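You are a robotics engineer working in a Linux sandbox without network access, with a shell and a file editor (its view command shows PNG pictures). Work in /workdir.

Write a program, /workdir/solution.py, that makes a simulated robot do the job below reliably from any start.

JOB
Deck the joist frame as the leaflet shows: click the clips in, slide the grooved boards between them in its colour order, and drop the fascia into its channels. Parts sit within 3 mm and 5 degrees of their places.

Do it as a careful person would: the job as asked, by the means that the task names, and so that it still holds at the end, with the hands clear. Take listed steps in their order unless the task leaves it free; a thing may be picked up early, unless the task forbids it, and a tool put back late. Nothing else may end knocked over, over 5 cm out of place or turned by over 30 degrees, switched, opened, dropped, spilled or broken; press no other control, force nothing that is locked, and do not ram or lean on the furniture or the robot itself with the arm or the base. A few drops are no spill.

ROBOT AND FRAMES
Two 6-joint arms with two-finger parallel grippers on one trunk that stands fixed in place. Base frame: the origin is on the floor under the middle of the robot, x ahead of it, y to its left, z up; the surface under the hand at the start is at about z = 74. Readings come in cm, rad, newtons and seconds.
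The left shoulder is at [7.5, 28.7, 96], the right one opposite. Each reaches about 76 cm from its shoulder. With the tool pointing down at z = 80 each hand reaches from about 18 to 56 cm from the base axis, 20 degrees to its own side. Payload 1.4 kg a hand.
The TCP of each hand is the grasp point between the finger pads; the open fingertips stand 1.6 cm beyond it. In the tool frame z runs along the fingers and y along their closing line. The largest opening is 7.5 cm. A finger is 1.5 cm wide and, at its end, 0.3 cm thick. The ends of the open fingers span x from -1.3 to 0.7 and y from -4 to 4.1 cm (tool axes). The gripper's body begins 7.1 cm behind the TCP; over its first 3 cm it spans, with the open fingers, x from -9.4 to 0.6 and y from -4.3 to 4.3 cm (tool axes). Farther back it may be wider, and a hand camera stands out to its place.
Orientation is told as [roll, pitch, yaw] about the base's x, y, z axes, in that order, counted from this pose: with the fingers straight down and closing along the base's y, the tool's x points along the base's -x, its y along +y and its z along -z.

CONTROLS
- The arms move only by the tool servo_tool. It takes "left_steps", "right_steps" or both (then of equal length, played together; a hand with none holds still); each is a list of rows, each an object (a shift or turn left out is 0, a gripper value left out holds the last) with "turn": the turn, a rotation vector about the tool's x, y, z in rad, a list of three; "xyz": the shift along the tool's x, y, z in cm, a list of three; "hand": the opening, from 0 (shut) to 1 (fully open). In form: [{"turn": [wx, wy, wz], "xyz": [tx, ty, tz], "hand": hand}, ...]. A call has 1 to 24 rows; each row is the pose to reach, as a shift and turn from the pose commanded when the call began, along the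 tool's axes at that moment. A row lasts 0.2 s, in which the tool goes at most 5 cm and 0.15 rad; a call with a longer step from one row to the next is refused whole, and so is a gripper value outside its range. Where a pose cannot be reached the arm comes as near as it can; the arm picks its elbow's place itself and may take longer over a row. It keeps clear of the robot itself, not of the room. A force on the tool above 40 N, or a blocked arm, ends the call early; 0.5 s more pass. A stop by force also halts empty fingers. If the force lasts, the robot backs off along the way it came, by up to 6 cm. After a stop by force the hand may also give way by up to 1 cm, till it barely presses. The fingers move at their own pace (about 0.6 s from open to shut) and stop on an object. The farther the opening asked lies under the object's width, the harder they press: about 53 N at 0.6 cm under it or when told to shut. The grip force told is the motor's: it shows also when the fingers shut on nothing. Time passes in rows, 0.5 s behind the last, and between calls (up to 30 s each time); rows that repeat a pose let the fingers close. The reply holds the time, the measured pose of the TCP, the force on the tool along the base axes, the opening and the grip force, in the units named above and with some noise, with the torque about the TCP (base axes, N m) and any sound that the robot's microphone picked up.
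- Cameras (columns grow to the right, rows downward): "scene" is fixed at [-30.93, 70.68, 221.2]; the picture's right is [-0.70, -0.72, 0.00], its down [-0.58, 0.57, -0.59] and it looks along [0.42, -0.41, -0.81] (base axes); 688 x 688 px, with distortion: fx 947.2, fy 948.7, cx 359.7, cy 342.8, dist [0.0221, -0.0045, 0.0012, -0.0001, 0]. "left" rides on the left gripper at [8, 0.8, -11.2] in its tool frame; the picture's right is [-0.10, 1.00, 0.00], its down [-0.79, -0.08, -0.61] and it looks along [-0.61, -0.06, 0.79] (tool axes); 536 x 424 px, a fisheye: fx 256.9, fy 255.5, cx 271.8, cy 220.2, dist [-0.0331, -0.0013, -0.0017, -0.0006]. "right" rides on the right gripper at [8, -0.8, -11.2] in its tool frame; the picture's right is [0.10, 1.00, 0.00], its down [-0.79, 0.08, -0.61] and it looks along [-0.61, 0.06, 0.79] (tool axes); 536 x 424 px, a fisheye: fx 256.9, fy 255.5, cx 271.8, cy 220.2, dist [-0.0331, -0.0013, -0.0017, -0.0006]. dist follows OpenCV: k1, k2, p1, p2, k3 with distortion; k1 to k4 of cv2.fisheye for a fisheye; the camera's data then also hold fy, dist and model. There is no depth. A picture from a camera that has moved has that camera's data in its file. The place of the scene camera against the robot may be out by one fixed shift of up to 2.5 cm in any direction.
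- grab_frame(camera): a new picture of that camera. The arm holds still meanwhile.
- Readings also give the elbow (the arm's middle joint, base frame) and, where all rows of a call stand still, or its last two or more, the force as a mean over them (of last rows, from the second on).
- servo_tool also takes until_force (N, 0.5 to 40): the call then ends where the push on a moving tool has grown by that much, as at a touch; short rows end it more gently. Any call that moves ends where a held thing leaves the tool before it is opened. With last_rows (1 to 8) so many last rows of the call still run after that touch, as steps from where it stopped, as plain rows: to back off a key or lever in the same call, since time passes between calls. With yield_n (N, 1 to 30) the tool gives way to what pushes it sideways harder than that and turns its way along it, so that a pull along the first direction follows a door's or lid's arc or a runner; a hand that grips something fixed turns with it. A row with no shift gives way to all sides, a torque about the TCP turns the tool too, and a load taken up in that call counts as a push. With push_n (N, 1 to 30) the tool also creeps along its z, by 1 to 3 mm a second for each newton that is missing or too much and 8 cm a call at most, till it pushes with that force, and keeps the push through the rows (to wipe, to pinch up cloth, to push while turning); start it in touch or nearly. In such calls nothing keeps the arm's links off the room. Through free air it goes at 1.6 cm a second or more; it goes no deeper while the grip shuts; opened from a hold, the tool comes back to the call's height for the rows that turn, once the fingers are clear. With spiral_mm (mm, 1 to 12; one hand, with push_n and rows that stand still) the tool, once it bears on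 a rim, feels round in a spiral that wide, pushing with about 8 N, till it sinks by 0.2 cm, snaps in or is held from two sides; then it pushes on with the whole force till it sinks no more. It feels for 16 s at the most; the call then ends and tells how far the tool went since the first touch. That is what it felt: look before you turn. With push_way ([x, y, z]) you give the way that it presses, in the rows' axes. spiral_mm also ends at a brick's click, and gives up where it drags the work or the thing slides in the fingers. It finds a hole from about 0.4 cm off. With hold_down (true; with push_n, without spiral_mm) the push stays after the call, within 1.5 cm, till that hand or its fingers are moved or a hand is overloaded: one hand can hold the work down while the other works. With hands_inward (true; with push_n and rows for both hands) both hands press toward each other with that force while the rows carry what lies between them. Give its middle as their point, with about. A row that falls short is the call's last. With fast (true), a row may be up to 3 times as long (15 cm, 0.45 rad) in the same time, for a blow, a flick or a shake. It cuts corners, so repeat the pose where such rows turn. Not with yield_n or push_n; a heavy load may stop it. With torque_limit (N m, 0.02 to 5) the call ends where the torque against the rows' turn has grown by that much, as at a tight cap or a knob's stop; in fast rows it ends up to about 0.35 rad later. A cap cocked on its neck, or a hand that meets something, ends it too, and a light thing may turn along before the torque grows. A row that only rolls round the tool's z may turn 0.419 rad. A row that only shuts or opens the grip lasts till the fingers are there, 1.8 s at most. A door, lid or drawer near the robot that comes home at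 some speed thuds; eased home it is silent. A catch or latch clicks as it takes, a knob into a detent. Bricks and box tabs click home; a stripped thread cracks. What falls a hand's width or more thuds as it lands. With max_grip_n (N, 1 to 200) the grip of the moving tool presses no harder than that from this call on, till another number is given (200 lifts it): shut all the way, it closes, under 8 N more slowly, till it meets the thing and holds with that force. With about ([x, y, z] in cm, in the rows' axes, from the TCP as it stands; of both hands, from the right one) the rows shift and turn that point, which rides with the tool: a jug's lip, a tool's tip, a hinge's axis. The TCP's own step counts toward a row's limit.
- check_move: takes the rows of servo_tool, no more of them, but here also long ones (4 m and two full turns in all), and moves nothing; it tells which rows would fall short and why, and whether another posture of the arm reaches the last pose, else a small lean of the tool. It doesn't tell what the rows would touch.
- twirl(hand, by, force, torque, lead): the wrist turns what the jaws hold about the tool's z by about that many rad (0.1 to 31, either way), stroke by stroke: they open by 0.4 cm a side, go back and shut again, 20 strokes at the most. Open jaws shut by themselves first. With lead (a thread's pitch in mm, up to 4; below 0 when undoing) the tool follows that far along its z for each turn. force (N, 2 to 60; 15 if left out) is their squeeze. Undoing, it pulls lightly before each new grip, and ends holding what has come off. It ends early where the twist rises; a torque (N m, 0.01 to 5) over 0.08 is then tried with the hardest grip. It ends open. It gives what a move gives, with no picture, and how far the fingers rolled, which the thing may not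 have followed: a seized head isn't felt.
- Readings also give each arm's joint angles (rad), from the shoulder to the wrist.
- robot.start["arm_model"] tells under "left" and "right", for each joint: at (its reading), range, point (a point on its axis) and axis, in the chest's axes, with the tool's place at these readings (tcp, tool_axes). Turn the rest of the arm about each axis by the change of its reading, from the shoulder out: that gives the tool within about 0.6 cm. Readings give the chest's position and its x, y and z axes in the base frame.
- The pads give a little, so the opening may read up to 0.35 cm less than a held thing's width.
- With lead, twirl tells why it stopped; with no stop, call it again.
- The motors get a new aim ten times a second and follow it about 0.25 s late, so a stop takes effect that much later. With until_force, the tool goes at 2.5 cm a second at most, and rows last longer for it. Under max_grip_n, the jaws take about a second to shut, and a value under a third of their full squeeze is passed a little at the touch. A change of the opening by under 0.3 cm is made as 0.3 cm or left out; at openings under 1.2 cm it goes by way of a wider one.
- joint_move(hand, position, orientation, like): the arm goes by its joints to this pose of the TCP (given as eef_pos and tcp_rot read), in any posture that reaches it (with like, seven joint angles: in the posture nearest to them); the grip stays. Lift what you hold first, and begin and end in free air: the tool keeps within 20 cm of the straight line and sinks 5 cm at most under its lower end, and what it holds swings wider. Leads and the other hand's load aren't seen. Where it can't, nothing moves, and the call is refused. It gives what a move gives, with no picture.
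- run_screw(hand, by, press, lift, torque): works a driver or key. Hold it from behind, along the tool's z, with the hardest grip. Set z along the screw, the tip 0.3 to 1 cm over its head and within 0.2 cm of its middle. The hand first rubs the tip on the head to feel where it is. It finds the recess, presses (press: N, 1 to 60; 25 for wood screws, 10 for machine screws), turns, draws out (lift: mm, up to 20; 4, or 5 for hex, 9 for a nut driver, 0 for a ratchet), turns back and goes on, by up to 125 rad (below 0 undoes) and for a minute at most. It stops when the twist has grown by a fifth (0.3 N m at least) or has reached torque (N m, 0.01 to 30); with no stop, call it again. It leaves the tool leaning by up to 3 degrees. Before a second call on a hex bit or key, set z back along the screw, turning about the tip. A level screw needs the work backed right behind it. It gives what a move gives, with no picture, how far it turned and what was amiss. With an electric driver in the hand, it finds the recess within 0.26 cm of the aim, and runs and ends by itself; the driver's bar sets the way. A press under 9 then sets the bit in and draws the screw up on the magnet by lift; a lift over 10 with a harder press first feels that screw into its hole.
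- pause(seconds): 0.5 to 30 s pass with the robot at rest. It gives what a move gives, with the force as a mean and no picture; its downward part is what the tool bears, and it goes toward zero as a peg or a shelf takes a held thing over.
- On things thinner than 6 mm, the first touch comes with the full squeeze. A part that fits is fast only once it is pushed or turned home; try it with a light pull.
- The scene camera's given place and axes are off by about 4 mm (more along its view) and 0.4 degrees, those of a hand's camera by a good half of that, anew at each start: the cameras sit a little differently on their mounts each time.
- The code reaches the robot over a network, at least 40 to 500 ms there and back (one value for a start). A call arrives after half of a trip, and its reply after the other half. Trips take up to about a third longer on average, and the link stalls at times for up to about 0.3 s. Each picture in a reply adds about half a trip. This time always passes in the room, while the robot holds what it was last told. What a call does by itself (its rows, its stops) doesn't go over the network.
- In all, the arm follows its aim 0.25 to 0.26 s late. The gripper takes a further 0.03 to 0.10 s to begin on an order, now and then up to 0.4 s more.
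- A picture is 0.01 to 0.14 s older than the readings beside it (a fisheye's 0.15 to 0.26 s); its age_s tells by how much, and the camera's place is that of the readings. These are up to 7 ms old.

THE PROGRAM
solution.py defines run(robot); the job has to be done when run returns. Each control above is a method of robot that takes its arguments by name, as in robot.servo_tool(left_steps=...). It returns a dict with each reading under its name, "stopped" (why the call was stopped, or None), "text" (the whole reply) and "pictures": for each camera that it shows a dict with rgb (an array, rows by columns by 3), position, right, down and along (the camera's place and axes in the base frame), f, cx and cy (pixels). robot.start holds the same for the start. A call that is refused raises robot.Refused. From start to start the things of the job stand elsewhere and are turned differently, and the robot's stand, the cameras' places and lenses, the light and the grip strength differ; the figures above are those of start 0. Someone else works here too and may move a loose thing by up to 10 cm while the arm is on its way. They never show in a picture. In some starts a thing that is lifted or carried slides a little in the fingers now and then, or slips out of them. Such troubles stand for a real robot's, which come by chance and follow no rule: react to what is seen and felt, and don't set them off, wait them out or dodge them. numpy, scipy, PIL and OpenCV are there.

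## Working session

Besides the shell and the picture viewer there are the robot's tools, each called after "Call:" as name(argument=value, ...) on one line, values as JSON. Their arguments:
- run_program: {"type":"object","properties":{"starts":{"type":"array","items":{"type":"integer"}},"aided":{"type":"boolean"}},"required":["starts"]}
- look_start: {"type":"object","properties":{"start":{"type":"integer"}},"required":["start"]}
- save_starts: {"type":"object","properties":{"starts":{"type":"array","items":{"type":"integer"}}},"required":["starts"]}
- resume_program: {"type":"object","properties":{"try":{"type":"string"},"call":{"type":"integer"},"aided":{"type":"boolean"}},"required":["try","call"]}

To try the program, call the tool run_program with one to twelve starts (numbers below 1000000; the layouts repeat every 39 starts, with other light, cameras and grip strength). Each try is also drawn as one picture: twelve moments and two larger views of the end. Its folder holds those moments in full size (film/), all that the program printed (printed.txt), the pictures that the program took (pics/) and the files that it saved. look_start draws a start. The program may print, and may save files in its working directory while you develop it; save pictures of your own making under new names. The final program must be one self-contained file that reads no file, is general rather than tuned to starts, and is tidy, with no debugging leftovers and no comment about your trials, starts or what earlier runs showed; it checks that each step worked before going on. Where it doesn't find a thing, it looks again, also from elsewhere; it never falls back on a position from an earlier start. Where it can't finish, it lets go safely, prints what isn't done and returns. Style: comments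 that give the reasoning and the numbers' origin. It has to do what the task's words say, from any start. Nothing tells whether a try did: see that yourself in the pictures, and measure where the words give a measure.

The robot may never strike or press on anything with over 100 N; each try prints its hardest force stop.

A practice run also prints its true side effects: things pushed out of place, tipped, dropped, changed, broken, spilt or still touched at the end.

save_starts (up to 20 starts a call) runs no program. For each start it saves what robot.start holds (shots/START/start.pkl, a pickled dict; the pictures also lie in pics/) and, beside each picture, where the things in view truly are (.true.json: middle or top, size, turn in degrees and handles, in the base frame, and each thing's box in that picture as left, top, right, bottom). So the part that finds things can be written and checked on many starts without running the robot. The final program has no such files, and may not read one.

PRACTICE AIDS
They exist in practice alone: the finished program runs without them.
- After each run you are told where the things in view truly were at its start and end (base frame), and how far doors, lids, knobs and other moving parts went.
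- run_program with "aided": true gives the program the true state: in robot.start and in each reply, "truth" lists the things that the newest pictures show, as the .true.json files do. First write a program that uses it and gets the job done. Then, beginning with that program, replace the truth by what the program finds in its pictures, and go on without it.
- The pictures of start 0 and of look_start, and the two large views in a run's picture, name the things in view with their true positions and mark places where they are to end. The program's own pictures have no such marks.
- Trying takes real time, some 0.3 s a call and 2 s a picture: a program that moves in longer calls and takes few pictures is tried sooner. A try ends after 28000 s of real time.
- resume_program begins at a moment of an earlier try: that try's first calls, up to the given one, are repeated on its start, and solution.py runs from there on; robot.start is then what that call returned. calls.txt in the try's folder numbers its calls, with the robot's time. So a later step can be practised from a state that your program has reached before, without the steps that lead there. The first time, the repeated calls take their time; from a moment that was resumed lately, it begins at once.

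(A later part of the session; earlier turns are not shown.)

```bash
cd /workdir && cat src/70_porter.py src/80_fascia.py src/85_job.py src/89_dev.py
```

```text
# ---------------------------------------------------------------------------
# Picking up and setting down the long parts
# ---------------------------------------------------------------------------

# The table round the frame, less 3 cm at its edges, and the strip before the frame that the boards are fed along.
BENCH = ((-25.5, 12.5), (-46, 37), (-FRAME_HEIGHT, 0))
FEED_STRIP = ((-25, -10), (-9.2, 9.2), (-FRAME_HEIGHT, 5))
SPOTS = [shift(x, y, -FRAME_HEIGHT) @ spin(yaw=yaw)
         for x in range(-24, 12, 3) for y in range(-42, 37, 3) for yaw in range(0, 180, 30)]
DRAG_GAP = 2.0


def grasp(behind, depth, lean):
    """Tool pose in a long thing's axes: across its width, with the fingertips this deep under its top."""
    return tool_at((-behind, 0, -depth), lean) @ inv(FINGERTIP)


class Porter:
    """Brings a board or the fascia into a hand that can also do what comes next with it.

    `grasps` are (cost, tool pose in the thing's axes); a way is a hand and the index of a grasp.
    """

    def __init__(self, room, thing, grasps):
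        self.room, self.thing, self.grasps = room, thing, grasps
        self.gap = thing.size[1] + 1.3
        self.barred = []  # (hand, tool pose) that the arm fell short of
        self.all_ways = [(hand, k) for hand in room.hands for k in range(len(grasps))]
        self.hand = self.held = self.origin = self.watcher = None

    def ways(self, places, among=None, flips=(0, 180), but=()):
        """The ways that can hold the thing in all these places and lift it off the first: {way: (cost, flip)}."""
        found = {}
        for hand, k in self.all_ways if among is None else among:
            cost, tool = self.grasps[k]
            for flip in flips:
                tools = [place @ spin(yaw=flip) @ tool for place in places]
                tools.append(shift(z=4) @ tools[0])
                if any(other is hand and norm((T - tools[0])[:3, 3]) < 3 and norm(rotvec(inv(T) @ tools[0])) < 0.3
                       for other, T in self.barred):
                    continue
                strain = 0
                for T in tools:
                    strain += hand.strain(T) / len(tools)
                    if strain == np.inf:
                        break
                else:
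                    spare = min(self.room.clearance(hand, T, self.gap, (self.thing, *but)) for T in tools)
                    if spare > 0.4 and (but or self.room.in_sight(hand, shift(z=3) @ tools[0], self.thing, places[0]) > 0.6):
                        found[hand, k] = min(found.get((hand, k), (np.inf,)), (cost + strain + 3 * max(0, 2 - spare), flip))
        return found

    def room_round(self, spot, keep_clear=()):
        """How far the thing, lying there, is from all else; 0 if it is off the table."""
        room = self.room
        outline = apply(spot, self.thing.shape().points) * (1, 1, 0) + (0, 0, TABLE + 1)
        if distance_to_box(outline, room.frame, BENCH).max() > 0:
            return 0
        return min(distance_to_box(outline, T, box).min() for T, box in room.obstacles(self.thing) + [(room.frame, box) for box in keep_clear])

    def relocate(self, onward, keep_clear=()):
        """Move the thing to a spot nearby with 2.5 cm of room all round, from which one of the `onward` ways can take it with ease."""
        thing, options = self.thing, []
        here = self.ways([thing.T])
        spots = [self.room.frame @ shift(z=thing.size[2]) @ spot for spot in SPOTS] if here else []
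        for extra, spot in sorted(((0.15 * norm((spot - thing.T)[:2, 3]), spot) for spot in spots), key=lambda pair: pair[0]):
            if len(options) > 400 or (options and extra > min(option[0] for option in options) - 1):
                break
            if self.room_round(spot, keep_clear) < 2.5:
                continue
            after = [cost + onward[way][0] - min(onward.values())[0] for way, (cost, _) in self.ways([spot], onward).items()]
            for way, (cost, flip) in self.ways([spot], here).items() if after else ():
                turn = norm(rotvec(inv(thing.T) @ spot @ spin(yaw=flip - here[way][1])))
                options.append((extra + turn + min(after) + cost + here[way][0] - min(here.values())[0], way, spot @ spin(yaw=flip)))
        if not options:
            return self.drag()
        _, way, spot = min(options, key=lambda option: option[0])
        print('RELOCATE', self.thing.name, way[0].side, way[1], _, show(inv(self.room.frame) @ spot))  #DBG
        self.pick(way, here[way][1])
        self.put(spot)

    def drag(self):
        """Where the fingers cannot get astride a board, their tips draw it out by its top."""
        room, thing, options = self.room, self.thing, []
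        tools = [(hand, tool_at(thing.T[:3, 3], lean, yaw) @ shift(-0.26, 0, -1.79))
                 for hand in room.hands for lean in (30, 15, 0, -15, -25) for yaw in (-60, -30, 0, 30, 60)]

        def cost(hand, T):
            spare = room.clearance(hand, T, DRAG_GAP, [thing])
            return hand.strain(T) + max(0, 2 - spare) if spare > 0.3 else np.inf

        tools = [(cost(hand, T) + cost(hand, shift(z=3) @ T), hand, T) for hand, T in tools if thing.size == BOARD]
        tools = [tool for tool in tools if tool[0] < np.inf]
        for length, angle in itertools.product((4, 6, 9) if tools else (), np.radians(range(0, 360, 30))):
            way = length * np.array([np.cos(angle), np.sin(angle), 0])
            rooms = [self.room_round(pose(part * way) @ thing.T) for part in (0, 0.25, 0.5, 0.75, 1)]
            if rooms[-1] > 1.5 and min(rooms) > min(rooms[0], 1) - 0.1:
                after = min(self.ways([pose(way) @ thing.T]).values(), default=(np.inf,))[0]
                options += [(after + 0.15 * length + first + cost(hand, pose(way) @ T), hand, T, way) for first, hand, T in tools]
        total, hand, tool, way = min(options, key=lambda option: option[0], default=(np.inf, None, None, None))
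        if total == np.inf:
            raise Setback(f'no hand can move the {thing.name} to a better place')
        print('DRAG', hand.side, total, show(tool @ pose(R=DOWN)), way)  #DBG
        tool = inv(thing.T) @ tool
        room.travel(hand, shift(z=3) @ thing.T @ tool, DRAG_GAP)
        room.sight(hand, thing)
        hand.settle(shift(z=1) @ thing.T @ tool, 0.3, 2, 0.3)
        # A command 1.2 cm too deep presses with 3 to 7 N, several times the board's weight.
        hand.slide(((thing.T @ tool - hand.pose)[2, 3] - 1.2) * UP, pace=0.8)
        hand.slide(way, pace=0.8)
        hand.slide(((pose(way) @ thing.T @ tool - hand.pose)[:3, 3]) * (1, 1, 0), pace=0.8)
        hand.slide(6 * UP, pace=1.5)
        thing.T = None

    def fetch(self, onward):
        """Pick the thing up in one of the `onward` ways, if need be after moving it; gives that way's flip."""
        for _ in range(3):
            self.room.find(self.thing)
            here = self.ways([self.thing.T], onward)
            if here:
                way = min(here, key=lambda way: here[way][0] + onward[way][0])
                print('FETCH', self.thing.name, way[0].side, way[1], here[way], onward[way])  #DBG
                self.pick(way, here[way][1])
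                return onward[way][1]
            self.relocate(onward)
        raise Setback(f'the {self.thing.name} lies out of reach')

    def pick(self, way, flip):
        room, thing = self.room, self.thing
        hand, tool = way[0], self.grasps[way[1]][1]
        thing.T = thing.T @ spin(yaw=flip)
        astride = -(tool @ FINGERTIP)[2, 3]
        room.travel(hand, hand.drawn_in(shift(z=astride + 4) @ thing.T @ tool), self.gap)
        room.sight(hand, thing)
        # Line up 1 cm over its top, then come down astride it.
        for _ in range(2):
            hand.settle(shift(z=astride + 1) @ thing.T @ tool, 0.15, above=0.4)
            room.sight(hand, thing)
            if norm((thing.T @ tool - hand.pose)[:2, 3]) < 0.3:
                break
        hand.settle(thing.T @ tool, 0.3, 2, 0.25)
        if norm((thing.T @ tool - hand.pose)[:3, 3]) > 0.9:
            if hand.told('out of reach'):
                self.barred.append((hand, thing.T @ tool))
            hand.slide(5 * UP, pace=1.5)
            raise Setback(f'the fingers do not get astride the {thing.name}')
        held = inv(hand.pose) @ thing.T
        print('  grasp off', show(inv(held) @ inv(tool)))  #DBG
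        hand.grip(0)
        self.hand, self.held, self.origin = hand, between_pads(held), thing.T
        thing.T = None
        if abs(hand.gap - thing.size[1]) > 0.6:
            self.let_go()
            raise Setback(f'the fingers missed the {thing.name}')
        hand.load, hand.cargo = thing.size[1], apply(self.held, corners(thing.box))
        hand.slide(3 * UP, pace=1.2, rest=0)

    def tool(self, place):
        """Where the tool is when the held thing is at this place."""
        return place @ inv(self.held)

    def place(self):
        return self.hand.pose @ self.held

    def shifted(self, x=0.0, y=0.0, z=0.0):
        """The hand's command, shifted along the frame's axes."""
        return pose(self.room.frame[:3, :3] @ (x, y, z)) @ self.hand.aim

    def post_watcher(self, places):
        self.watcher = Watcher(self.room, self.hand, self.thing)
        self.watcher.choose_post(places, [self.tool(place) for place in places], self.gap)
        self.watcher.take_post(self.place())

    def watch(self, slacks=(NARROW, WIDE), lane=None):
        """Have the watcher measure the held thing; that also takes up the hand's error and any slide in the fingers."""
        T = self.watcher.measure(self.place(), slacks, lane)
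        if T is None:
            raise Setback(f'the {self.thing.name} does not show in the fingers')
        self.held = inv(self.hand.pose) @ T

    def carry(self, place):
        """Bring the held thing here, with its underside passing 3 cm over all else."""
        hand = self.hand
        hang = self.tool(place)[2, 3] - place[2, 3] + self.thing.size[2]
        self.room.travel(hand, hand.drawn_in(self.tool(place)), height=CLEAR + 0.5 + hang)

    def put(self, spot):
        self.carry(shift(z=3) @ spot)
        self.hand.settle(self.tool(shift(z=1) @ spot), 0.4, 2, 0.3)
        # The arm hangs back by half a centimetre; a command 0.8 cm too deep sets the thing down with about 1 N.
        self.hand.slide((spot[2, 3] - (self.hand.pose @ self.held)[2, 3] - 0.8) * UP, pace=0.6)
        print('  put', show(inv(spot) @ self.hand.pose @ self.held))  #DBG
        self.thing.rest_at(self.hand.pose @ self.held)
        self.let_go()

    def let_go(self):
        self.hand.grip(self.gap)
        self.hand.slide(5 * UP, pace=1.5)

    def unload(self):
        """After a setback: put what is still in the hand back where it came from."""
        if self.hand and self.hand.load:
            self.put(self.origin)


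# ---------------------------------------------------------------------------
# Fascia
# ---------------------------------------------------------------------------

# At home it stands on the table, with 1.7 mm of play across and 2.4 mm along it. The channels end 1 cm under the rails' top.
FASCIA_X, CHANNEL_TOP = -9.4, -1.0
# Held by its top 2 cm, it gets 1.7 cm into the channels before the far finger would meet the boards.
FASCIA_GRASPS = [(abs(lean - 15) / 10 + behind / 3, grasp(behind, 2.0, lean)) for behind in (0, 3) for lean in range(0, 50, 5)]
FOOT = shift(z=-7.5)  # amid its underside
RELEASE = -2.7


class Facer:
    """Lowers the fascia into its channels and lets it drop the last 2 cm."""

    def __init__(self, room):
        self.room, self.fascia, self.flip = room, room.fascia, 0
        self.porter = Porter(room, room.fascia, FASCIA_GRASPS)

    def place(self, x=0.0, y=0.0, foot=-FRAME_HEIGHT):
        """The fascia this far from home, with its foot at this height."""
        return self.room.frame @ shift(FASCIA_X + x, y, foot) @ spin(yaw=90 + self.flip) @ inv(FOOT)

    def fitting_ways(self):
        """The grasp may end up 2 cm off the middle, either way, and the arm must not be stretched even then."""
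        return self.porter.ways([self.place(foot=RELEASE), self.place(-1, 2, 3), self.place(-1, -2, 3)], but=['frame'])

    def misses(self, T, place):
        """How far the fascia's lower corners at T, right then left, are from those at `place`, along the frame's axes."""
        ends = [(s * self.fascia.size[0] / 2, 0, 0) for s in ((1, -1) if self.flip else (-1, 1))]
        miss = (apply(T @ FOOT, ends) - apply(place @ FOOT, ends)) @ self.room.frame[:3, :3]
        print('  fascia', show(inv(self.room.frame) @ T @ FOOT @ spin(yaw=-90 - self.flip)), 'miss', miss.ravel())  #DBG
        return miss

    def near(self, place, within):
        return np.all(np.abs(self.misses(self.porter.place(), place)) < within)

    def foot(self):
        return (inv(self.room.frame) @ self.porter.place() @ FOOT)[:3, 3] - (FASCIA_X, 0, 0)

    def clear_strip(self):
        """The boards are fed in from the front, where the fascia may be standing."""
        self.room.find(self.fascia)
        if distance_to_box(apply(self.fascia.T, self.fascia.shape().points), self.room.frame, FEED_STRIP).min() < 2:
            try:
                self.porter.relocate(self.fitting_ways(), [FEED_STRIP])
            finally:
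                self.porter.unload()

    def line_up(self):
        """Bring the foot between the rails' top and the channels', 3 mm before its place; tells whether it got there.

        The arm swallows 7 mm of any turn from going up to going down, so the last steps all go down.
        """
        porter, hand, high = self.porter, self.porter.hand, self.place(-0.4, 0, 2.0)
        for _ in range(3):
            hand.settle(porter.tool(high), 0.15, 2, 0.6, 0.006, porter.held @ FOOT)
            porter.watch()
            if self.near(self.place(-0.4, 0, self.foot()[2]), (0.2, 0.25, 0.15)):
                break
        for foot in (0.7, -0.3, -0.3):
            hand.follow([porter.shifted(*((-0.3, 0, foot) - self.foot()))], pace=0.5)
            porter.watch()
            if self.foot()[2] < -0.05:
                break
        return self.near(self.place(-0.3, 0, -0.5), (0.3, 0.3, 0.55))

    def enter(self):
        """Lean it lightly on the rails' ends, which guide it one way, and rock it the other while it sinks."""
        porter, hand = self.porter, self.porter.hand
        for _ in range(5):
            if self.line_up():
                x, y, z = -self.foot() + (0.5, 0, CHANNEL_TOP - 1.1)
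                hand.send([porter.shifted(x * min(1, row / 3), y + 0.55 * np.sin(max(0, row - 4) * np.pi / 4), z * row / 24)
                           for row in range(1, 25)])
                hand.follow([porter.shifted(-0.2, 0, max(RELEASE - self.foot()[2], -1))], pace=0.4)
                porter.watch()
                # A corner on a channel's rim would be 1.7 cm too high, one before a channel 2 cm too near.
                if self.near(self.place(foot=RELEASE), (0.9, 0.7, 1.0)):
                    return
            hand.follow([porter.shifted(-0.3, 0, 0.6), porter.shifted(-0.5, 0, 3.0 - self.foot()[2])], pace=1)
            porter.watch()
        raise Setback('the fascia does not enter its channels')

    def drop_in(self):
        room, porter = self.room, self.porter
        room.review()
        self.flip = porter.fetch(self.fitting_ways())
        hand, hover = porter.hand, self.place(-1.5, 0, 4)
        # It would hide the frame from the watcher, so it waits on the worker's side until that has had its look.
        porter.carry(self.place(-1.5, -24 * hand.mirror, 5.5))
        porter.post_watcher([hover, self.place(foot=RELEASE)])
        room.go(hand, hand.drawn_in(porter.tool(hover)))
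        porter.watch([FIRST])
        self.enter()
        room.loose.remove(self.fascia)
        hand.grip(self.fascia.size[1] + 0.8)
        hand.slide(3 * UP, pace=1.5)

    def fit(self):
        """If one end drops first it can jam aslant; a push on the higher end frees it."""
        room, porter, watching = self.room, self.porter, self.fascia in self.room.loose
        if watching:
            self.drop_in()
        for _ in range(3):
            if not watching:
                room.withdraw()
                porter.watcher.take_post(self.place())
            T = porter.watcher.measure(self.place(), [(0.1, 0.1, 0.2, 0.5, 0.5, 0.3), (0.1, 0.1, 1.2, 0.5, 3, 0.3)])
            if T is None:
                raise Setback('the fascia does not show in its channels')
            proud = self.misses(T, self.place())[:, 2]
            if proud.max() < 0.2 and np.ptp(proud) < 0.4:
                return
            print('! tamp fascia', proud)  #DBG
            room.tamp(np.array([FASCIA_X - 0.2, 9 * np.sign(proud[1] - proud[0]), self.fascia.height - TABLE - FRAME_HEIGHT + proud.max()]), 8)
            watching = False
        raise Setback('the fascia is not home')


# ---------------------------------------------------------------------------
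# The job
# ---------------------------------------------------------------------------

def persist(room, step, porter=None, tries=6):
    """Try a step several times, with empty hands after each setback; tells whether it worked."""
    for _ in range(tries):
        try:
            if porter:
                porter.unload()
            step()
            return True
        except (Setback, room.left.robot.Refused) as setback:
            print(f'Setback: {setback}.')
            print('!', room.left.reply['time_s'], room.right.reply['time_s'], setback)  #DBG
    return False


def work(room):
    clipper, facer = Clipper(room), Facer(room)
    deckers = [Decker(room, board, lane) for board, lane in zip((room.grey, room.beige, room.red), LANES)]
    steps = [('finding the frame', room.survey, None)]
    steps += [(f'clip {k + 1}', functools.partial(clipper.fit, slot), None) for k, slot in enumerate(SLOTS)]
    steps += [(f'the {decker.board.name}', decker.lay, decker.porter) for decker in deckers]
    steps += [('the fascia', facer.fit, facer.porter)]
    steps = [step for step in steps if step[0] not in room.__dict__.setdefault('done', [])]  #DBG
    while steps and persist(room, *steps[0][1:]):
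        room.done.append(steps[0][0]); mark(room, steps[0][0])  #DBG
        steps.pop(0)
    for put_back in [clipper.put_back, facer.porter.unload] + [decker.porter.unload for decker in deckers]:
        persist(room, put_back)
    persist(room, room.withdraw)
    print('Not done: ' + ', '.join(step[0] for step in steps) + '.' if steps else 'The deck is done.')
    print('!', [step[0] for step in steps][:1])  #DBG


def run(robot):
    work(Room(robot))


import glob, io, os, sys, time, traceback  #DBG
class Counter:  #DBG
    def __init__(s, robot): s.robot, s.n, s.start, s.t, s.marks, s.truth = robot, 0, robot.start, 0, [], None  #DBG
    def __getattr__(s, name):  #DBG
        if name == 'Refused': return s.robot.Refused  #DBG
        def call(**k):  #DBG
            s.n += 1; r = getattr(s.robot, name)(**k); s.last = name; s.t = r.get('time_s', s.t); s.truth = r.get('truth', s.truth); return r  #DBG
        return call  #DBG
class Pk(pickle.Pickler):  #DBG
    def persistent_id(s, o): return 'robot' if isinstance(o, Counter) else ('cls:' + o.__name__ if isinstance(o, type) and globals().get(o.__name__) is o and o.__name__ not in ('Rotation',) else None)  #DBG
def mark(room, label=''):  #DBG
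    c = room.left.robot  #DBG
    if c.last != 'servo_tool': return  #DBG
    for h in room.hands: h.reply = {k: v for k, v in h.reply.items() if k != 'pictures'}  #DBG
    Pk(open(f'ck_{c.t:.1f}.pkl', 'wb')).dump((c.n, room)); print(f'MARK {label} call {c.n} t {c.t}')  #DBG
def load_room(path, c):  #DBG
    class U(pickle.Unpickler):  #DBG
        def persistent_load(s, p): return c if p == 'robot' else globals()[p[4:]]  #DBG
    return U(open(path, 'rb')).load()  #DBG
def dev_room(robot):  #DBG
    c = Counter(robot); t = robot.start['time_s']  #DBG
    if t == 0: return Room(c)  #DBG
    start = os.getcwd().split('_start')[-1]  #DBG
    c.n, room = load_room(sorted(glob.glob(f'/workdir/runs/*_start{start}/ck_{t:.1f}.pkl'))[-1], c)  #DBG
    class Fresh: start = pickle.load(open('/workdir/shots/4/start.pkl', 'rb'))  #DBG
    fresh = Room(Fresh)  #DBG
    for a, b in [(room, fresh)] + list(zip(room.hands, fresh.hands)) + list(zip(room.loose, fresh.loose)):  #DBG
        for k, v in vars(b).items(): vars(a).setdefault(k, v)  #DBG
    for h in room.hands: h.note(robot.start)  #DBG
    return room  #DBG
def dev_run(robot, job):  #DBG
    out = sys.stdout; sys.stdout = open('trace.txt', 'w', buffering=1); t0 = time.time()  #DBG
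    try: job(dev_room(robot))  #DBG
    except Exception: traceback.print_exc(file=sys.stdout); print(traceback.format_exc()[-600:], file=out)  #DBG
    finally:  #DBG
        sys.stdout = out; pickle.dump(LOG, open('log.pkl', 'wb'))  #DBG
        print(''.join(l for l in open('trace.txt') if l.startswith('!')), f'{len(LOG)} pics {time.time() - t0:.0f}s')  #DBG
```

```bash
cd /workdir && cat src/20_vision.py src/65_watch.py
```

```text
# ---------------------------------------------------------------------------
# Seeing: the edges of a known shape are fitted to a hand camera's picture
# ---------------------------------------------------------------------------

# Colour mixes in which a thing's top face stands out from its sides and the table.
WOOD = (1.0, 0.0, -0.45)
LIGHT = (0.5, 0.35, 0.15)
RED = (1.2, -1.0, -0.2)
WARM = (1.5, 0.0, -1.2)  # the grey board is as bright as the table, but a sixth richer in red against blue
HUE_WEIGHTS = np.float32([1, 2, 2])  # for the three parts of a shade
MID = 128.0              # pictures are scaled so that the table has this value in all three colours

# The table within the arms' reach, in cells as wide as two pixels are from a lookout.
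CELL = 0.4
GRID = np.stack(np.meshgrid(np.arange(10, 85, CELL), np.arange(-58, 66, CELL), indexing='ij'), -1)


class View:
    """One fisheye picture, with a mask of the pixels that the hand does not cover."""

    def __init__(self, picture, table_colour):
        self.rgb = picture['rgb']
        self.colour = cv2.GaussianBlur(self.rgb * np.float32(MID / table_colour), (0, 0), 0.7)
        self.focal = np.array([picture['f'], picture['fy']])
        self.centre = np.array([picture['cx'], picture['cy']])
        self.dist = np.array(picture['dist'], float)
        self.free = np.zeros(self.rgb.shape[:2], np.uint8)
        # The lens draws a disc of about one focal length in radius.
        cv2.circle(self.free, tuple(int(c) for c in self.centre), int(0.99 * picture['f']), 1, -1)
        self.free[:3] = self.free[-3:] = 0
        self.blocks = []  # (pose before the camera, boxes) of other things that may stand in the way

    def bend(self, angle):
        a2, k = angle * angle, self.dist
        return 1 + a2 * (k[0] + a2 * (k[1] + a2 * (k[2] + a2 * k[3])))

    def project(self, points):
        r = np.hypot(points[..., 0], points[..., 1]) + 1e-9
        angle = np.minimum(np.arctan2(r, points[..., 2]), 1.6)
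        return points[..., :2] * (angle * self.bend(angle) / r)[..., None] * self.focal + self.centre

    def rays(self, pixels):
        xy = (np.asarray(pixels, float) - self.centre) / self.focal
        r = norm(xy, axis=-1, keepdims=True) + 1e-9
        angle = r
        for _ in range(6):
            angle = r / self.bend(angle)
        return np.concatenate([xy * np.sin(angle) / r, np.cos(angle)], axis=-1)

    def cover(self, points, margin=4):
        """Mask the convex outline of these points (camera frame) and a margin in pixels."""
        pairs = (points[:, None] + points[None]).reshape(-1, 3) / 2  # straight edges bulge in a fisheye
        hull = cv2.convexHull(self.project(pairs).astype(np.int32))
        cv2.fillConvexPoly(self.free, hull, 0)
        cv2.polylines(self.free, [hull], True, 0, 2 * margin + 1)

    def sees(self, pixels):
        return sample(self.free, pixels, cv2.INTER_NEAREST) > 0

    def shows(self, points):
        """Which of these points (camera frame) are in sight."""
        seen = self.sees(self.project(points))
        for T, boxes in self.blocks:
            seen &= ~behind(apply(inv(T), points), inv(T)[:3, 3], boxes)
        return seen

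    def mix(self, tint):
        return self.colour @ np.float32(tint)

    def from_above(self, image, camera, height):
        """The image laid onto GRID at this height, and which cells are in sight."""
        pixels = self.project(apply(inv(camera), np.dstack([GRID, np.full(GRID.shape[:2], height)])))
        return sample(image, pixels), self.sees(pixels)


def shade(colours):
    """Logs of green, red/green and green/blue, all 0 for the table."""
    red, green, blue = np.moveaxis(np.log(np.maximum(colours, 2) / MID), -1, 0)
    return np.stack([green, red - green, green - blue], -1)


def sample(image, pixels, how=cv2.INTER_LINEAR):
    flat = np.asarray(pixels, np.float32).reshape(-1, 2)
    n = len(flat)
    grid = np.resize(flat, (n // 1000 + 1, 1000, 2))  # remap takes no side over 32767
    values = cv2.remap(image, grid, None, how).reshape((-1,) + image.shape[2:])[:n]
    return values.reshape(np.shape(pixels)[:-1] + image.shape[2:])


class Shape:
    """Sample points on a rigid thing's edges, and the boxes that can hide them.

    An edge is (start, end, bright, count); `bright` points from the edge into
    the side that looks brighter in `tint`.
    """

    def __init__(self, edges, tint, solids=()):
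        points, along, bright = [], [], []
        for a, b, side, count in edges:
            a, b = np.array(a, float), np.array(b, float)
            for t in (np.arange(count) + 0.5) / count:
                points.append(a + t * (b - a))
                along.append((b - a) / norm(b - a))
                bright.append(side)
        self.points, self.along, self.bright = np.array(points), np.array(along), np.array(bright, float)
        self.tint, self.solids = tint, list(solids)
        self.tints = np.tile(tint, (len(points), 1))  # per sample, for edges that show in another mix

    def only(self, keep):
        self.points, self.along, self.bright, self.tints = (a[keep] for a in (self.points, self.along, self.bright, self.tints))
        return self

    def outline(self, view, T):
        """Pixels of the samples, their normals towards the bright side, and which are in sight."""
        pixels = view.project(apply(T, self.points))
        along = view.project(apply(T, self.points + 0.02 * self.along)) - pixels
        normals = along[:, ::-1] * [-1, 1] / (norm(along, axis=1, keepdims=True) + 1e-9)
        side = view.project(apply(T, self.points + 0.02 * self.bright)) - pixels
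        normals *= np.sign((normals * side).sum(1, keepdims=True) + 1e-12)
        return pixels, normals, view.shows(apply(T, self.points)) & ~behind(self.points, inv(T)[:3, 3], self.solids)


def silhouette(view, T, parts, spacing=0.12):
    """The outline of a dark thing made of convex parts, as it shows from about this pose."""
    flats = [view.project(apply(T, part)).astype(np.float32) for part in parts]
    hulls = [cv2.convexHull(flat, returnPoints=False).ravel() for flat in flats]
    eye, edges = inv(T)[:3, 3], []
    for part, hull in zip(parts, hulls):
        for a, b in zip(part[hull], part[np.roll(hull, 1)]):
            out = np.cross(b - a, a - eye)
            out *= np.sign(out @ (a - part.mean(0))) / norm(out)
            # Blur rounds the corners, so the last millimetre at either end is left out.
            length = norm(np.cross(b - a, a - eye)) / norm(a - eye)
            if length > 0.25:
                trim = (b - a) * 0.08 / length
                edges.append((a + trim, b - trim, out, max(1, round((length - 0.16) / spacing))))
    shape = Shape(edges, LIGHT)
    outside = view.project(apply(T, shape.points + 0.08 * shape.bright))
    keep = [all(cv2.pointPolygonTest(flat[hull], tuple(pixel), False) < 0 for flat, hull in zip(flats, hulls))
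            for pixel in outside]
    return shape.only(keep)


def behind(points, eye, boxes):
    """Which points are hidden from the eye by one of the boxes (shrunk so their own edges show)."""
    way = eye - points
    way[np.abs(way) < 1e-9] = 1e-9
    hidden = np.zeros(len(points), bool)
    for box in boxes:
        low, high = np.array(box, float).T
        a, b = (low + 0.03 - points) / way, (high - 0.03 - points) / way
        enter, leave = np.minimum(a, b).max(1), np.maximum(a, b).min(1)
        hidden |= (leave > np.maximum(enter, 0)) & (enter < 1)
    return hidden


def edge_offsets(image, tints, pixels, normals, reach, weak=0.06):
    """Offset in pixels along each normal to the clearest dark-to-bright step, and whether there is one."""
    steps = np.arange(-reach - 1.5, reach + 1.51, 0.5)
    across = normals[:, ::-1] * [-1.2, 1.2]
    lines = pixels[:, None] + steps[None, :, None] * normals[:, None]
    colours = sum(sample(image, lines + k * across[:, None], cv2.INTER_CUBIC) for k in (-1, 0, 1)) / 3
    profile = (colours * tints[:, None]).sum(2)
    rise, steps = profile[:, 4:] - profile[:, :-4], steps[2:-2]
    mid = rise[:, 1:-1]
    peaks = (mid >= rise[:, :-2]) & (mid >= rise[:, 2:]) & (mid > weak * (np.abs(profile[:, 3:-3]) + 25))
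    merit = np.where(peaks, np.sqrt(np.abs(mid)) * np.exp(-0.5 * (steps[1:-1] / reach) ** 2), 0)
    rows, k = np.arange(len(pixels)), merit.argmax(1) + 1
    a, b, c = rise[rows, k - 1], rise[rows, k], rise[rows, k + 1]
    return steps[k] + 0.25 * (a - c) / np.minimum(a - 2 * b + c, -1e-6), merit.max(1) > 0


def nudged(T, step):
    return T @ pose(step[:3], turned(step[3:]))


class Fit:
    """A shape's pose in the camera frame; `share` of the `count` samples in sight lie on an edge."""

    def __init__(self, T, share, count):
        self.T, self.share, self.count = T, share, count

    def hits(self):
        return self.share * self.count

    def merit(self):
        """A sample off the edges weighs twice as much against it, or a part half out of sight would be drawn into the picture."""
        return (3 * self.share - 2) * self.count


def refine(view, shape, guess, slack, reaches=(6, 4, 3, 2, 2), start=None):
    """Gauss-Newton fit of a pose to the picture's edges.

    `slack` holds the expected errors of the guess along (cm) and about
    (degrees) the shape's own axes; they settle what the edges leave open.
    """
    prior = 1 / np.r_[slack[:3], np.radians(slack[3:])] ** 2
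    T = guess if start is None else start
    for reach in reaches:
        pixels, normals, seen = shape.outline(view, T)
        offsets, found = edge_offsets(view.colour, shape.tints, pixels, normals, reach)
        slope = np.stack([((view.project(apply(T, shape.points + 0.01 * axis)) - pixels) * normals).sum(1) / 0.01
                          for axis in np.eye(3)], 1)
        J = np.hstack([slope, np.cross(shape.points, slope)])
        drift = inv(guess) @ T
        drift = np.r_[drift[:3, 3], rotvec(drift)]
        step = np.zeros(6)
        for scale in (reach, reach / 2, reach / 4, reach / 4):
            # Edges are good to about 0.5 px; far outliers count next to nothing.
            weight = (seen & found) / (1 + ((offsets - J @ step) / scale) ** 2) ** 2 / 0.5 ** 2
            step = np.linalg.solve(J.T @ (weight[:, None] * J) + np.diag(prior), J.T @ (weight * offsets) - prior * drift)
        T = nudged(T, step)
    hits = seen & found & (np.abs(offsets - J @ step) < 0.9)
    return Fit(T, hits.sum() / max(seen.sum(), 1), int(seen.sum()))


def search(view, shape, guess, slack, radius=24, starts=1):
    """Like refine, but first slides the outline over the picture by up to `radius` pixels.

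    Further starts are drawn from the slack, for guesses that are off in scale or turn too.
    """
    tints, kinds = np.unique(shape.tints, axis=0, return_inverse=True)
    images = [cv2.GaussianBlur(view.mix(tint), (0, 0), 1.5) for tint in tints]
    slopes = [np.dstack(np.gradient(image)[::-1]) / (np.abs(image)[..., None] + 25) * view.free[..., None] for image in images]
    span = np.arange(-radius, radius + 1, 2.0)
    slides = np.stack(np.meshgrid(span, span), -1).reshape(-1, 2)
    draws = np.random.default_rng(0).normal(size=(starts, 6)) * np.r_[slack[:3], np.radians(slack[3:])]
    draws[0] = 0
    fits = []
    for draw in draws:
        T = nudged(guess, draw)
        pixels, normals, seen = shape.outline(view, T)
        if seen.sum() < 8:
            continue
        merit = 0
        for kind, slope in enumerate(slopes):
            own = seen & (kinds.ravel() == kind)
            merit += np.tanh((sample(slope, pixels[own] + slides[:, None]) * normals[own]).sum(2) / 0.04).sum(1)
        pixels = pixels[seen]
        slide = slides[np.argmax(merit * (1 - 0.1 * (slides ** 2).sum(1) / radius ** 2))]
        before, after = view.rays(pixels.mean(0)), view.rays(pixels.mean(0) + slide)
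        T = pose((after - before) * norm(apply(T, shape.points[seen].mean(0)))) @ T
        fits.append(refine(view, shape, guess, slack, (8, 6, 4, 3, 2, 2), T))
    return max(fits, key=Fit.hits, default=Fit(guess, 0.0, 0))


def box_outline(thing, T):
    """The edges of a box-shaped thing that show when it stands like this before the camera."""
    size, groove = thing.size, thing.groove
    half, axes, edges = np.array(size) / 2 - thing.inset, np.eye(3), []
    middle = -size[2] / 2 * axes[2]
    eye = inv(T)[:3, 3] - middle
    for a, b, c in ((0, 1, 2), (0, 2, 1), (1, 2, 0)):
        for sa, sb in ((1, 1), (1, -1), (-1, 1), (-1, -1)):
            spot, run = sa * half[a] * axes[a] + sb * half[b] * axes[b], (half[c] - 0.15) * axes[c]
            way = eye - spot
            # How wide the two faces look (rad; below 0 when turned away). One of under 4 px blurs into its edge.
            widths = np.array([sa * way[a] * size[b], sb * way[b] * size[a]]) / (way @ way)
            if widths.max() > 0 and not 0 < widths.min() < 0.015:
                inward = np.cross(run, way) / norm(np.cross(run, way))
                edges.append((middle + spot - run, middle + spot + run, inward * np.sign(-inward @ spot), int(np.clip(4 * size[c], 6, 45))))
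    if (abs(eye[1]) - half[1]) * size[2] / (eye @ eye) > 0.03:
        side, end = np.sign(eye[1]) * half[1], half[0] - 0.15
        edges += [((-end, side, z), (end, side, z), (0, 0, lip), 25) for z, lip in zip(groove, (-1, 1))]
    return Shape(edges, LIGHT)


def track(view, thing, guess, slack):
    """Fit a box against any background: its edges are where its own hue gives way to any other colour.

    Poses are drawn from the slack, then ever closer round the best ones, and the last are refined.
    """
    def own(shades):
        # The hue of its top, give or take 0.2. On its sides that deepens, and the wood's glow makes it yellower.
        off = shades[..., 1:] - np.clip(shades[..., 1:], thing.colour[1:], 2.5 * thing.colour[1:] + (0, 0.5))
        return np.exp(-(norm(off, axis=-1) / 0.27) ** 4)

    spread, draw = np.r_[slack[:3], np.radians(slack[3:])], np.random.default_rng(0).normal
    shape, best = box_outline(thing, guess), np.zeros((1, 6))
    _, normals, seen = shape.outline(view, guess)
    blocked = ~seen & view.sees(view.project(apply(guess, shape.points)))
    for scale, width, keep in ((1, 4, 40), (0.4, 3, 20), (0.2, 2.5, 10), (0.1, 2, 4)):
        shades = cv2.GaussianBlur(shade(view.colour), (0, 0), width / 3)
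        tries = np.vstack([best, np.resize(best, (2000, 6)) + scale * draw(size=(2000, 6))])
        moves = tries * spread
        pixels = view.project(apply(guess, shape.points @ turned(moves[:, 3:]).transpose(0, 2, 1) + moves[:, None, :3]))
        inside, outside = (sample(shades, pixels + way * normals) for way in (width, -width))
        steps = np.tanh(norm((inside - outside) * HUE_WEIGHTS, axis=-1) / 0.2) * own(inside)
        # A sample out of sight counts like a doubtful edge, and a far-fetched pose has to be clearly better.
        merit = np.where(view.sees(pixels) & ~blocked, steps, 0.5).mean(1)
        best = tries[np.argsort(0.004 * (tries ** 2).sum(1) - merit)[:keep]]
    fits = []
    for move in best * spread:
        T = nudged(guess, move)
        for reaches in ((3, 2), (2, 2)):
            shape = box_outline(thing, T)
            pixels, normals, _ = shape.outline(view, T)
            inside, outside = (sample(view.colour, pixels + way * normals) for way in (2.5, -2.5))
            change = inside - outside
            change = 3 * change - 2 * change.mean(1, keepdims=True)  # hue counts threefold: grain and shadows leave it alone
            distinct = (norm((shade(inside) - shade(outside)) * HUE_WEIGHTS, axis=1) > 0.05) & (own(shade(inside)) > 0.3)
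            shape.tints = distinct[:, None] * change / (norm(change, axis=1, keepdims=True) + 1e-9)
            fit = refine(view, shape, guess, slack, reaches, T)
            T = fit.T
        fits.append(fit)
    return max(fits, key=Fit.hits)


def sweep(view, camera, height, shape, yaws, cues=(), keep=1):
    """Level poses anywhere on the table at which the shape's top edges show best, with their merits.

    A cue is a rating of colours, and points at one height on the thing whose colours it should rate highly.
    """
    top, seen = view.from_above(view.mix(shape.tint), camera, height)
    top = cv2.GaussianBlur(top, (0, 0), 1.0)
    slope = np.dstack(np.gradient(top)) / (np.abs(top)[..., None] + 25)
    slope *= (cv2.erode(seen.astype(np.uint8), np.ones((3, 3))) / (norm(slope, axis=2) + 0.03))[..., None]
    on_top = np.abs(shape.points[:, 2]) < 0.01
    points, inward = shape.points[on_top], shape.bright[on_top]
    reach = int(norm(points, axis=1).max() / CELL) + 2

    def summed(image, spots, weights):
        kernel = np.zeros((2 * reach + 1, 2 * reach + 1), np.float32)
        np.add.at(kernel, tuple(np.round(spots[:, :2] / CELL).astype(int).T + reach), weights)
        return cv2.filter2D(image.astype(np.float32), -1, kernel, borderType=cv2.BORDER_CONSTANT) / len(spots)

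    cues = [(np.multiply(*view.from_above(rate(view.colour).astype(np.float32), camera, height + spots[0, 2])), spots)
            for rate, spots in cues]
    merits = []
    for yaw in yaws:
        T, merit = spin(yaw=yaw), 0
        for axis in (0, 1):
            merit += summed(slope @ T[:2, axis], apply(T, points), inward[:, axis])
        for ratings, spots in cues:
            merit = np.maximum(merit, 0) * summed(ratings, apply(T, spots), 1)
        merits.append(merit)
    best, which, found = np.max(merits, 0), np.argmax(merits, 0), []
    for _ in range(keep):
        cell = np.unravel_index(best.argmax(), best.shape)
        found.append((best[cell], shift(*GRID[cell], height) @ spin(yaw=yaws[which[cell]])))
        best[norm(GRID - GRID[cell], axis=2) < 2] = -1
    return found


# ---------------------------------------------------------------------------
# One hand watches the other's work
# ---------------------------------------------------------------------------

WATCH_GAP = 1.5  # nearly shut, the watcher's fingers hide least
# Tool poses from which to watch: frame x, distance to the work's side, height over the frame, lean, turn to the work.
POSTS = list(itertools.product(range(-22, 3, 4), (15, 19, 23), (13, 17, 21), (20, 35), (0, 20, 40, 60)))
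# How far a held thing may be from where the readings put it (cm and degrees): after a short move, after a
# long one or a slide in the fingers, and when it has just been brought from elsewhere.
NARROW, WIDE, FIRST = (0.15, 0.2, 0.2, 0.5, 1, 0.7), (0.5, 0.5, 0.6, 1, 2.5, 1.5), (1.0, 1.0, 0.6, 1.5, 2.5, 1.5)


class Watcher:
    """The idle hand's camera. The working hand's own is blind to the far end of a long part, and cannot tell
    where it is to a millimetre; part and frame in one picture from the side do.
    """

    def __init__(self, room, worker, thing):
        self.room, self.worker, self.hand, self.thing = room, worker, room.other(worker), thing
        self.post = None

    def blocks(self, camera, tool, gap, lane=None):
        return [(inv(camera) @ tool, hand_boxes(gap)),
                (inv(camera) @ self.room.frame, self.room.fittings(lane) + FRAME_SOLIDS)]

    def choose_post(self, places, tools, gap):
        """Find the post with the best sight of the thing at these places, well clear of the worker at these tool poses."""
        room, hand, thing = self.room, self.hand, self.thing
        view = hand.view(hand.first_picture, WATCH_GAP)
        side = (inv(room.frame) @ places[0])[1, 3]
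        rated = []
        for x, y, z, lean, yaw in POSTS:
            T = room.frame @ tool_at((x, side - hand.mirror * y, z), lean, hand.mirror * yaw)
            camera, merit = T @ hand.mount, np.inf
            if not view.sees(view.project(apply(inv(camera), [place[:3, 3] for place in places]))).any():
                continue
            view.blocks = []
            frame = room.frame_edges(camera).outline(view, inv(camera) @ room.frame)[2].sum()
            for place, tool in zip(places, tools):
                view.blocks = self.blocks(camera, tool, gap)
                before = inv(camera) @ place
                seen = view.shows(apply(before, box_outline(thing, before).points)).mean()
                ends = view.shows(apply(before, corners(thing.box))).reshape(2, 4).any(1).mean()
                # Accuracy goes with what is in sight, both ends above all, and with nearness; a flat view blurs the top.
                way = (camera - place)[:3, 3]
                merit = min(merit, seen * ends * np.sqrt(frame) * min(way[2] / norm(way), 0.7) / norm(way))
            rated.append((merit, T))
        for merit, T in sorted(rated, key=lambda post: -post[0]):
            own = np.vstack([apply(T, corners(box)) for box in hand_boxes(WATCH_GAP)])
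            apart = min(min(distance_to_box(own, tool, box).min() for box in hand_boxes(gap)) for tool in tools)
            apart = min([apart] + [distance_to_box(apply(tool, corners(box)), T, mine).min()
                                   for tool in tools for box in hand_boxes(gap) for mine in hand_boxes(WATCH_GAP)])
            if apart > 4 and hand.strain(T) < 1.5 and room.clearance(hand, T, WATCH_GAP) > 2.5:
                print(f'POST {merit:.3f} apart {apart:.1f}', (inv(room.frame) @ T)[:3, 3] - (0, side, 0), 'lean', round(np.degrees(np.arccos(-T[2, 2]))), 'yaw', round(heading(T @ pose(R=DOWN))))  #DBG
                self.post = T
                return
        raise Setback(f'the {hand.side} hand finds no place to watch from')

    def take_post(self, load=None):
        """Go to the post and fix its pose by the frame, once: the work will hide most of that. `load` is the thing's pose."""
        room, hand = self.room, self.hand
        room.go(hand, self.post, WATCH_GAP)
        view = hand.look()
        view.blocks = self.blocks(hand.camera, self.worker.pose, self.worker.gap)[:1]
        if load is not None:
            view.blocks.append((inv(hand.camera) @ load, [grown(self.thing.box, 0.8)]))
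        if not room.sight_frame(hand, view):
            raise Setback('the frame does not show')

    def measure(self, guess, slacks, lane=None):
        """The thing's pose, or None if it is not about there."""
        room, hand, thing = self.room, self.hand, self.thing
        view = hand.look()
        view.blocks, fits = self.blocks(hand.camera, self.worker.pose, self.worker.gap, lane), []
        for slack in slacks:
            fits.append(track(view, thing, inv(hand.camera) @ guess, slack))
            print(f'   watch {fits[-1].share:.2f}/{fits[-1].count} off {show(inv(guess) @ hand.camera @ fits[-1].T)}')  #DBG
        # Each wider slack has to explain the picture clearly better.
        fit = fits[np.argmax([fit.hits() * 0.93 ** k for k, fit in enumerate(fits)])]
        LOG[-1].update(held=fit.T, size=thing.size, blocks=view.blocks, camera=hand.camera, guess=guess, slack=slack, frame=room.frame, fittings=room.fittings(), name=thing.name)  #DBG
        return hand.camera @ fit.T if fit.share > 0.6 and fit.count > 30 else None
```

```bash
cd /workdir && cat src/60_clips.py; cat ed.py dv.py x8.py build.sh final.sh
```

```text
# ---------------------------------------------------------------------------
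# Clips
# ---------------------------------------------------------------------------

# The fingertips pinch the fin just above the wings, which end 1.34 cm up, and a little before its middle.
CLIP_GRIP, CLIP_GAP = (-0.35, 0, 1.5), 1.7
CLIP_LEANS = range(10, 55, 5)
SLOTS = [(x, y) for x in (JOIST_X, -JOIST_X) for y in SLOT_YS]  # the leaflet's order: far joist first
# The tenon has about a millimetre of play, as much as the arm's aim strays. After a miss, aim off by that.
AIMS_OFF = np.array([(0, 0), (0.12, 0), (0.18, 0), (0.1, 0.1), (0.1, -0.1), (-0.05, 0)])


def clip_grasp(place, lean, above=0.0):
    return place @ shift(z=above) @ tool_at(CLIP_GRIP, lean) @ inv(FINGERTIP)


def between_pads(T):
    """A held thing's pose in tool axes as the pads leave it: centred, and turned about the closing line only."""
    return shift(T[0, 3], 0, T[2, 3]) @ spin(pitch=np.degrees(np.arctan2(T[0, 2], T[2, 2])))


def facing_away(T):
    """Of a symmetric thing's two headings, the one that points away from the robot."""
    return T @ spin(yaw=180) if T[0, 0] < 0 else T


class Clipper:
    """Takes clips from the holder by their fins and clicks them into the joists."""

    def __init__(self, room):
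        self.room = room
        self.hand = self.held = self.origin = self.target = None
        self.failures = []  # (hand, slot) for each clip that did not click

    def slot_pose(self, slot):
        return self.room.frame @ shift(*slot)

    def seat_pose(self, seat):
        return facing_away(self.room.holder.T @ shift(*seat))

    def grips(self, place, on):
        """The (hand, lean) pairs that can stand over this place `on` holder or frame and at it, with what each costs."""
        room, costs = self.room, {}
        for hand, lean in itertools.product(room.hands, CLIP_LEANS):
            low = clip_grasp(place, lean)
            if room.clearance(hand, low, CLIP_GAP, [on]) > 1.2 and hand.reaches(low) and hand.reaches(shift(z=3.5) @ low) and \
                    (on == 'frame' or room.in_sight(hand, shift(z=1.5) @ low, on, on.T) > 0.75):
                # Much lean flattens the camera's view, a stretched arm is soft, and far across it crowds the other.
                costs[hand, lean] = abs(lean - 28) / 10 + hand.strain(low) + 0.1 * max(0, hand.mirror * place[1, 3] - 5)
                if on == 'frame':  # the robot judges the command, which a press takes far back towards its body
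                    pressed = hand.as_true(hand.bent(hand.as_read(low), (inv(low) @ place)[:3, 3], [24])[0])
                    costs[hand, lean] += max(0, 1.5 - hand.off_body(pressed, 0))
        return costs

    def route(self, slot):
        """The next hop (source, hand, lean, target) of a clip on its way to this slot.

        Where no hand reaches both ends, the clip is first stood loose in a free slot, there to be taken anew.
        """
        room = self.room
        free = {s: self.grips(self.slot_pose(s), 'frame') for s in SLOTS if s not in room.clicked}
        for hand, spot in self.failures:
            free[spot] = {grip: cost + 4 * (grip[0] is hand) for grip, cost in free[spot].items()}
        if room.parked:
            sources = {('slot', s): free[s] for s in room.parked}
        else:
            room.find(room.holder)
            sources = {('seat', s): self.grips(self.seat_pose(s), room.holder) for s in room.holder.seats}

        def hops(first, second):
            return [(first[grip] + second[grip], grip) for grip in first if grip in second]

        options = []
        for source, grips in sources.items():
            options += [(cost, source, *grip, slot) for cost, grip in hops(grips, free[slot])]
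            for relay in free:
                onward = [cost for cost, _ in hops(free[relay], free[slot])]
                if relay != slot and relay not in room.parked and onward:
                    extra = min(onward) + (5 if relay[0] == slot[0] else 9)
                    options += [(cost + extra, source, *grip, relay) for cost, grip in hops(grips, free[relay])]
        if not options:
            raise Setback('no hand can bring a clip to its slot')
        return min(options, key=lambda option: option[0])[1:]

    def take(self, source, hand, lean):
        """Pull a clip out of the holder or a slot, and note its pose in tool axes."""
        room, (kind, spot) = self.room, source

        def place():
            return self.seat_pose(spot) if kind == 'seat' else self.slot_pose(spot) @ shift(z=0.1)

        def sight():
            if kind == 'seat':
                room.sight(hand, room.holder)
            elif not room.sight_frame(hand, hand.look()):
                raise Setback('the frame does not show')

        room.travel(hand, hand.drawn_in(clip_grasp(place(), lean, 5 if kind == 'seat' else 4)), CLIP_GAP)
        sight()
        # Line up 0.8 cm over the fin's top, then come down astride it.
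        for _ in range(2):
            hand.settle(clip_grasp(place(), lean, 1.8), 0.15, above=0.3)
            sight()
            if norm((clip_grasp(place(), lean) - hand.pose)[:2, 3]) < 0.25:
                break
        hand.settle(clip_grasp(place(), lean), 0.25, 3, 0.2)
        print('  grasp off', show(inv(place()) @ hand.pose @ FINGERTIP))  #DBG
        hand.grip(0)
        if not 0.35 < hand.gap < 0.9:
            self.let_go(hand)
            raise Setback('the fingers missed the fin')
        self.hand, self.held, self.origin = hand, between_pads(inv(hand.pose) @ place()), hand.pose
        print('  held', show(self.held), 'tip', show(inv(self.held) @ FINGERTIP))  #DBG
        hand.load, hand.cargo = hand.gap, np.zeros((0, 3))
        (room.holder.seats if kind == 'seat' else room.parked).remove(spot)
        hand.slide(3 * UP, pace=0.9, rest=0)

    def let_go(self, hand):
        hand.grip(CLIP_GAP)
        hand.slide(3 * UP - hand.pose[:3, 2], pace=1.5)

    def sight_held(self, place):
        """Picture of frame and held clip: corrects the hand and the clip's pose in it, and gives that from this place."""
        hand = self.hand
        view, guess = hand.look(), inv(hand.mount) @ self.held
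        fit = refine(view, silhouette(view, guess, CLIP_PARTS), guess, (0.12, 0.03, 0.12, 0.5, 2, 0.5), (5, 3, 2, 2))
        print(f'   clip {fit.share:.2f}/{fit.count} moved {show(inv(guess) @ fit.T)}')  #DBG
        if fit.share > 0.6:
            self.held = hand.mount @ fit.T
        view.cover(apply(inv(hand.mount) @ self.held, corners(CLIP_BOX)), 2)
        if not self.room.sight_frame(hand, view):
            raise Setback('the frame does not show')
        return self.offset(place)

    def offset(self, place):
        print('  clip at', show(inv(place) @ self.hand.pose @ self.held))  #DBG
        return (inv(place) @ self.hand.pose @ self.held)[:3, 3]

    def set(self, slot, click):
        """Stand the held clip in a slot, and push it home if it is to stay there."""
        room, hand = self.room, self.hand
        room.travel(hand, hand.drawn_in(self.slot_pose(slot) @ shift(z=4.5) @ inv(self.held)), height=CLEAR + 4)
        self.sight_held(self.slot_pose(slot))
        hover = shift(z=CLIP_TENON + 0.45) @ inv(self.held)
        aim, swerve = hand.aimed_off(self.slot_pose(slot) @ hover, self.held, 0), 0
        for aim_off in AIMS_OFF:
            place = self.slot_pose(slot) @ shift(*(aim_off - 0.7 * swerve))
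            for _ in range(4):
                hand.come_down(aim)
                off = self.sight_held(place)
                aim = hand.aimed_off(place @ shift(z=CLIP_TENON + 0.45) @ inv(self.held), self.held, 0.02)
                if norm(off[:2] / (0.12, 0.09)) < 1 and off[2] < CLIP_TENON + 0.9:
                    break
            # Unclicked, the clip stands 0.2 cm high. On the rim, this command makes a push of about 5 N.
            hand.slide(-(off[2] + 0.1) * UP, pace=0.5)
            landed = self.offset(place)
            if landed[2] < 0.7:
                break
            swerve = (landed - off)[:2]  # it will do much the same next time
            print('! rim')  #DBG
            hand.slide(2.5 * UP, pace=1, rest=0)
        else:
            raise Setback('the clip does not find its slot')
        hand.sounds.clear()
        for force in (22, 30):  # it takes 15 to 18 N
            if click and 'snap' not in hand.sounds:
                hand.press(self.held[:3, 3], force)
        self.let_go(hand)
        (room.clicked if 'snap' in hand.sounds else room.parked).append(slot)

    def fit(self, slot):
        for _ in range(4):
            if not (self.hand and self.hand.load):
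                source, hand, lean, self.target = self.route(slot)
                print('HOP', source, hand.side, lean, self.target)  #DBG
                self.take(source, hand, lean)
            if not self.hand.reaches(self.slot_pose(self.target) @ shift(z=2) @ inv(self.held), 0.5):
                free = [s for s in SLOTS if s not in self.room.clicked + self.room.parked]
                self.target = min(free, key=lambda s: self.hand.strain(self.slot_pose(s) @ shift(z=2) @ inv(self.held)))
            self.set(self.target, self.target == slot)
            if slot in self.room.clicked:
                self.failures = []
                return
            if self.target == slot:
                self.failures.append((self.hand, slot))
        raise Setback('the clip does not click')

    def put_back(self):
        if self.hand and self.hand.load:
            self.room.travel(self.hand, shift(z=4) @ self.origin, height=CLEAR + 4)
            self.hand.settle(shift(z=1) @ self.origin)
            self.let_go(self.hand)


def P(f): return 'src/'+(f if f.endswith('.py') else f+'.py')
def sub(f,a,b,n=1):
    s=open(P(f)).read(); assert s.count(a)>=1,(f,a); assert n!=1 or s.count(a)==1,(f,a,s.count(a)); open(P(f),'w').write(s.replace(a,b))
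def cut(f,a,z,b):
    """replace from start of a up to (not including) z"""
    s=open(P(f)).read(); assert s.count(a)==1,(f,a,s.count(a)); i=s.index(a); j=s.index(z,i+1) if z else len(s); open(P(f),'w').write(s[:i]+b+s[j:])
from core import *
from PIL import Image
from lib import sheet
def getlog(run): return pickle.load(open(f'runs/{run}/log.pkl','rb'))
class FakeRobot:
    def __init__(s,l): s.l=l
    def grab_frame(s,camera): return {'pictures':{camera:s.l['picture']}}
def mkview(l,**kw):
    h=Hand.__new__(Hand); h.robot=FakeRobot(l); h.side=l['side']; h.mirror=1 if h.side=='right' else -1; h.mount=l['mount']; h.table_colour=l.get('white',np.full(3,128.)); h.gap=l['gap']; h.reading=l['reading']; h.offset=np.zeros(3); h.twist=np.eye(3); h.reply={'time_s':0}; h.given_mount=inv(l['reading'])@camera_pose(l['picture'])
    import io,contextlib
    with contextlib.redirect_stdout(io.StringIO()): v=h.look(**kw)
    return v
def overlay(v,items,box=None,k=3,g=1.4,mask=False,label=None):
    im=(255*(v.rgb/255.)**(1/g)).astype(np.uint8)
    if mask: im[v.free==0]=(im[v.free==0]*.6+np.array([0,0,100])*.4).astype(np.uint8)
    im=cv2.resize(im,None,fx=k,fy=k,interpolation=cv2.INTER_CUBIC)
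    for shape,T in items:
        px,n,seen=shape.outline(v,T)
        for (u,w),s in zip(px,seen):
            if abs(u)<2000 and abs(w)<2000: cv2.circle(im,(int((u+.5)*k),int((w+.5)*k)),1,(0,255,255) if s else (255,0,0),-1)
    if box is not None: im=im[int(box[1]*k):int(box[3]*k),int(box[0]*k):int(box[2]*k)]
    im=np.ascontiguousarray(im[::-1,::-1])
    if label is not None: cv2.putText(im,str(label),(5,20),0,.6,(0,0,255),2)
    return im
def run(robot): dev_run(robot,work)
#!/bin/bash
# usage: build.sh [experiment.py]   (debug build)
cd /workdir; cat src/[0-9]*.py > core.py; cp core.py solution.py
if [ -n "$1" ]; then cat $1 >> solution.py; fi
python -c "import ast;ast.parse(open('solution.py').read())"
#!/bin/bash
# the deliverable: no debug lines
cd /workdir; python - <<'P'
import glob,re,ast
s=''.join(open(f).read() for f in sorted(glob.glob('src/[0-9]*.py')))
s=''.join(l for l in s.splitlines(True) if not l.rstrip().endswith('#DBG'))
s=re.sub(r'\n{4,}','\n\n\n',s).rstrip()+'\n'
ast.parse(s); open('solution.py','w').write(s); print(s.count('\n'),'lines')
P
```

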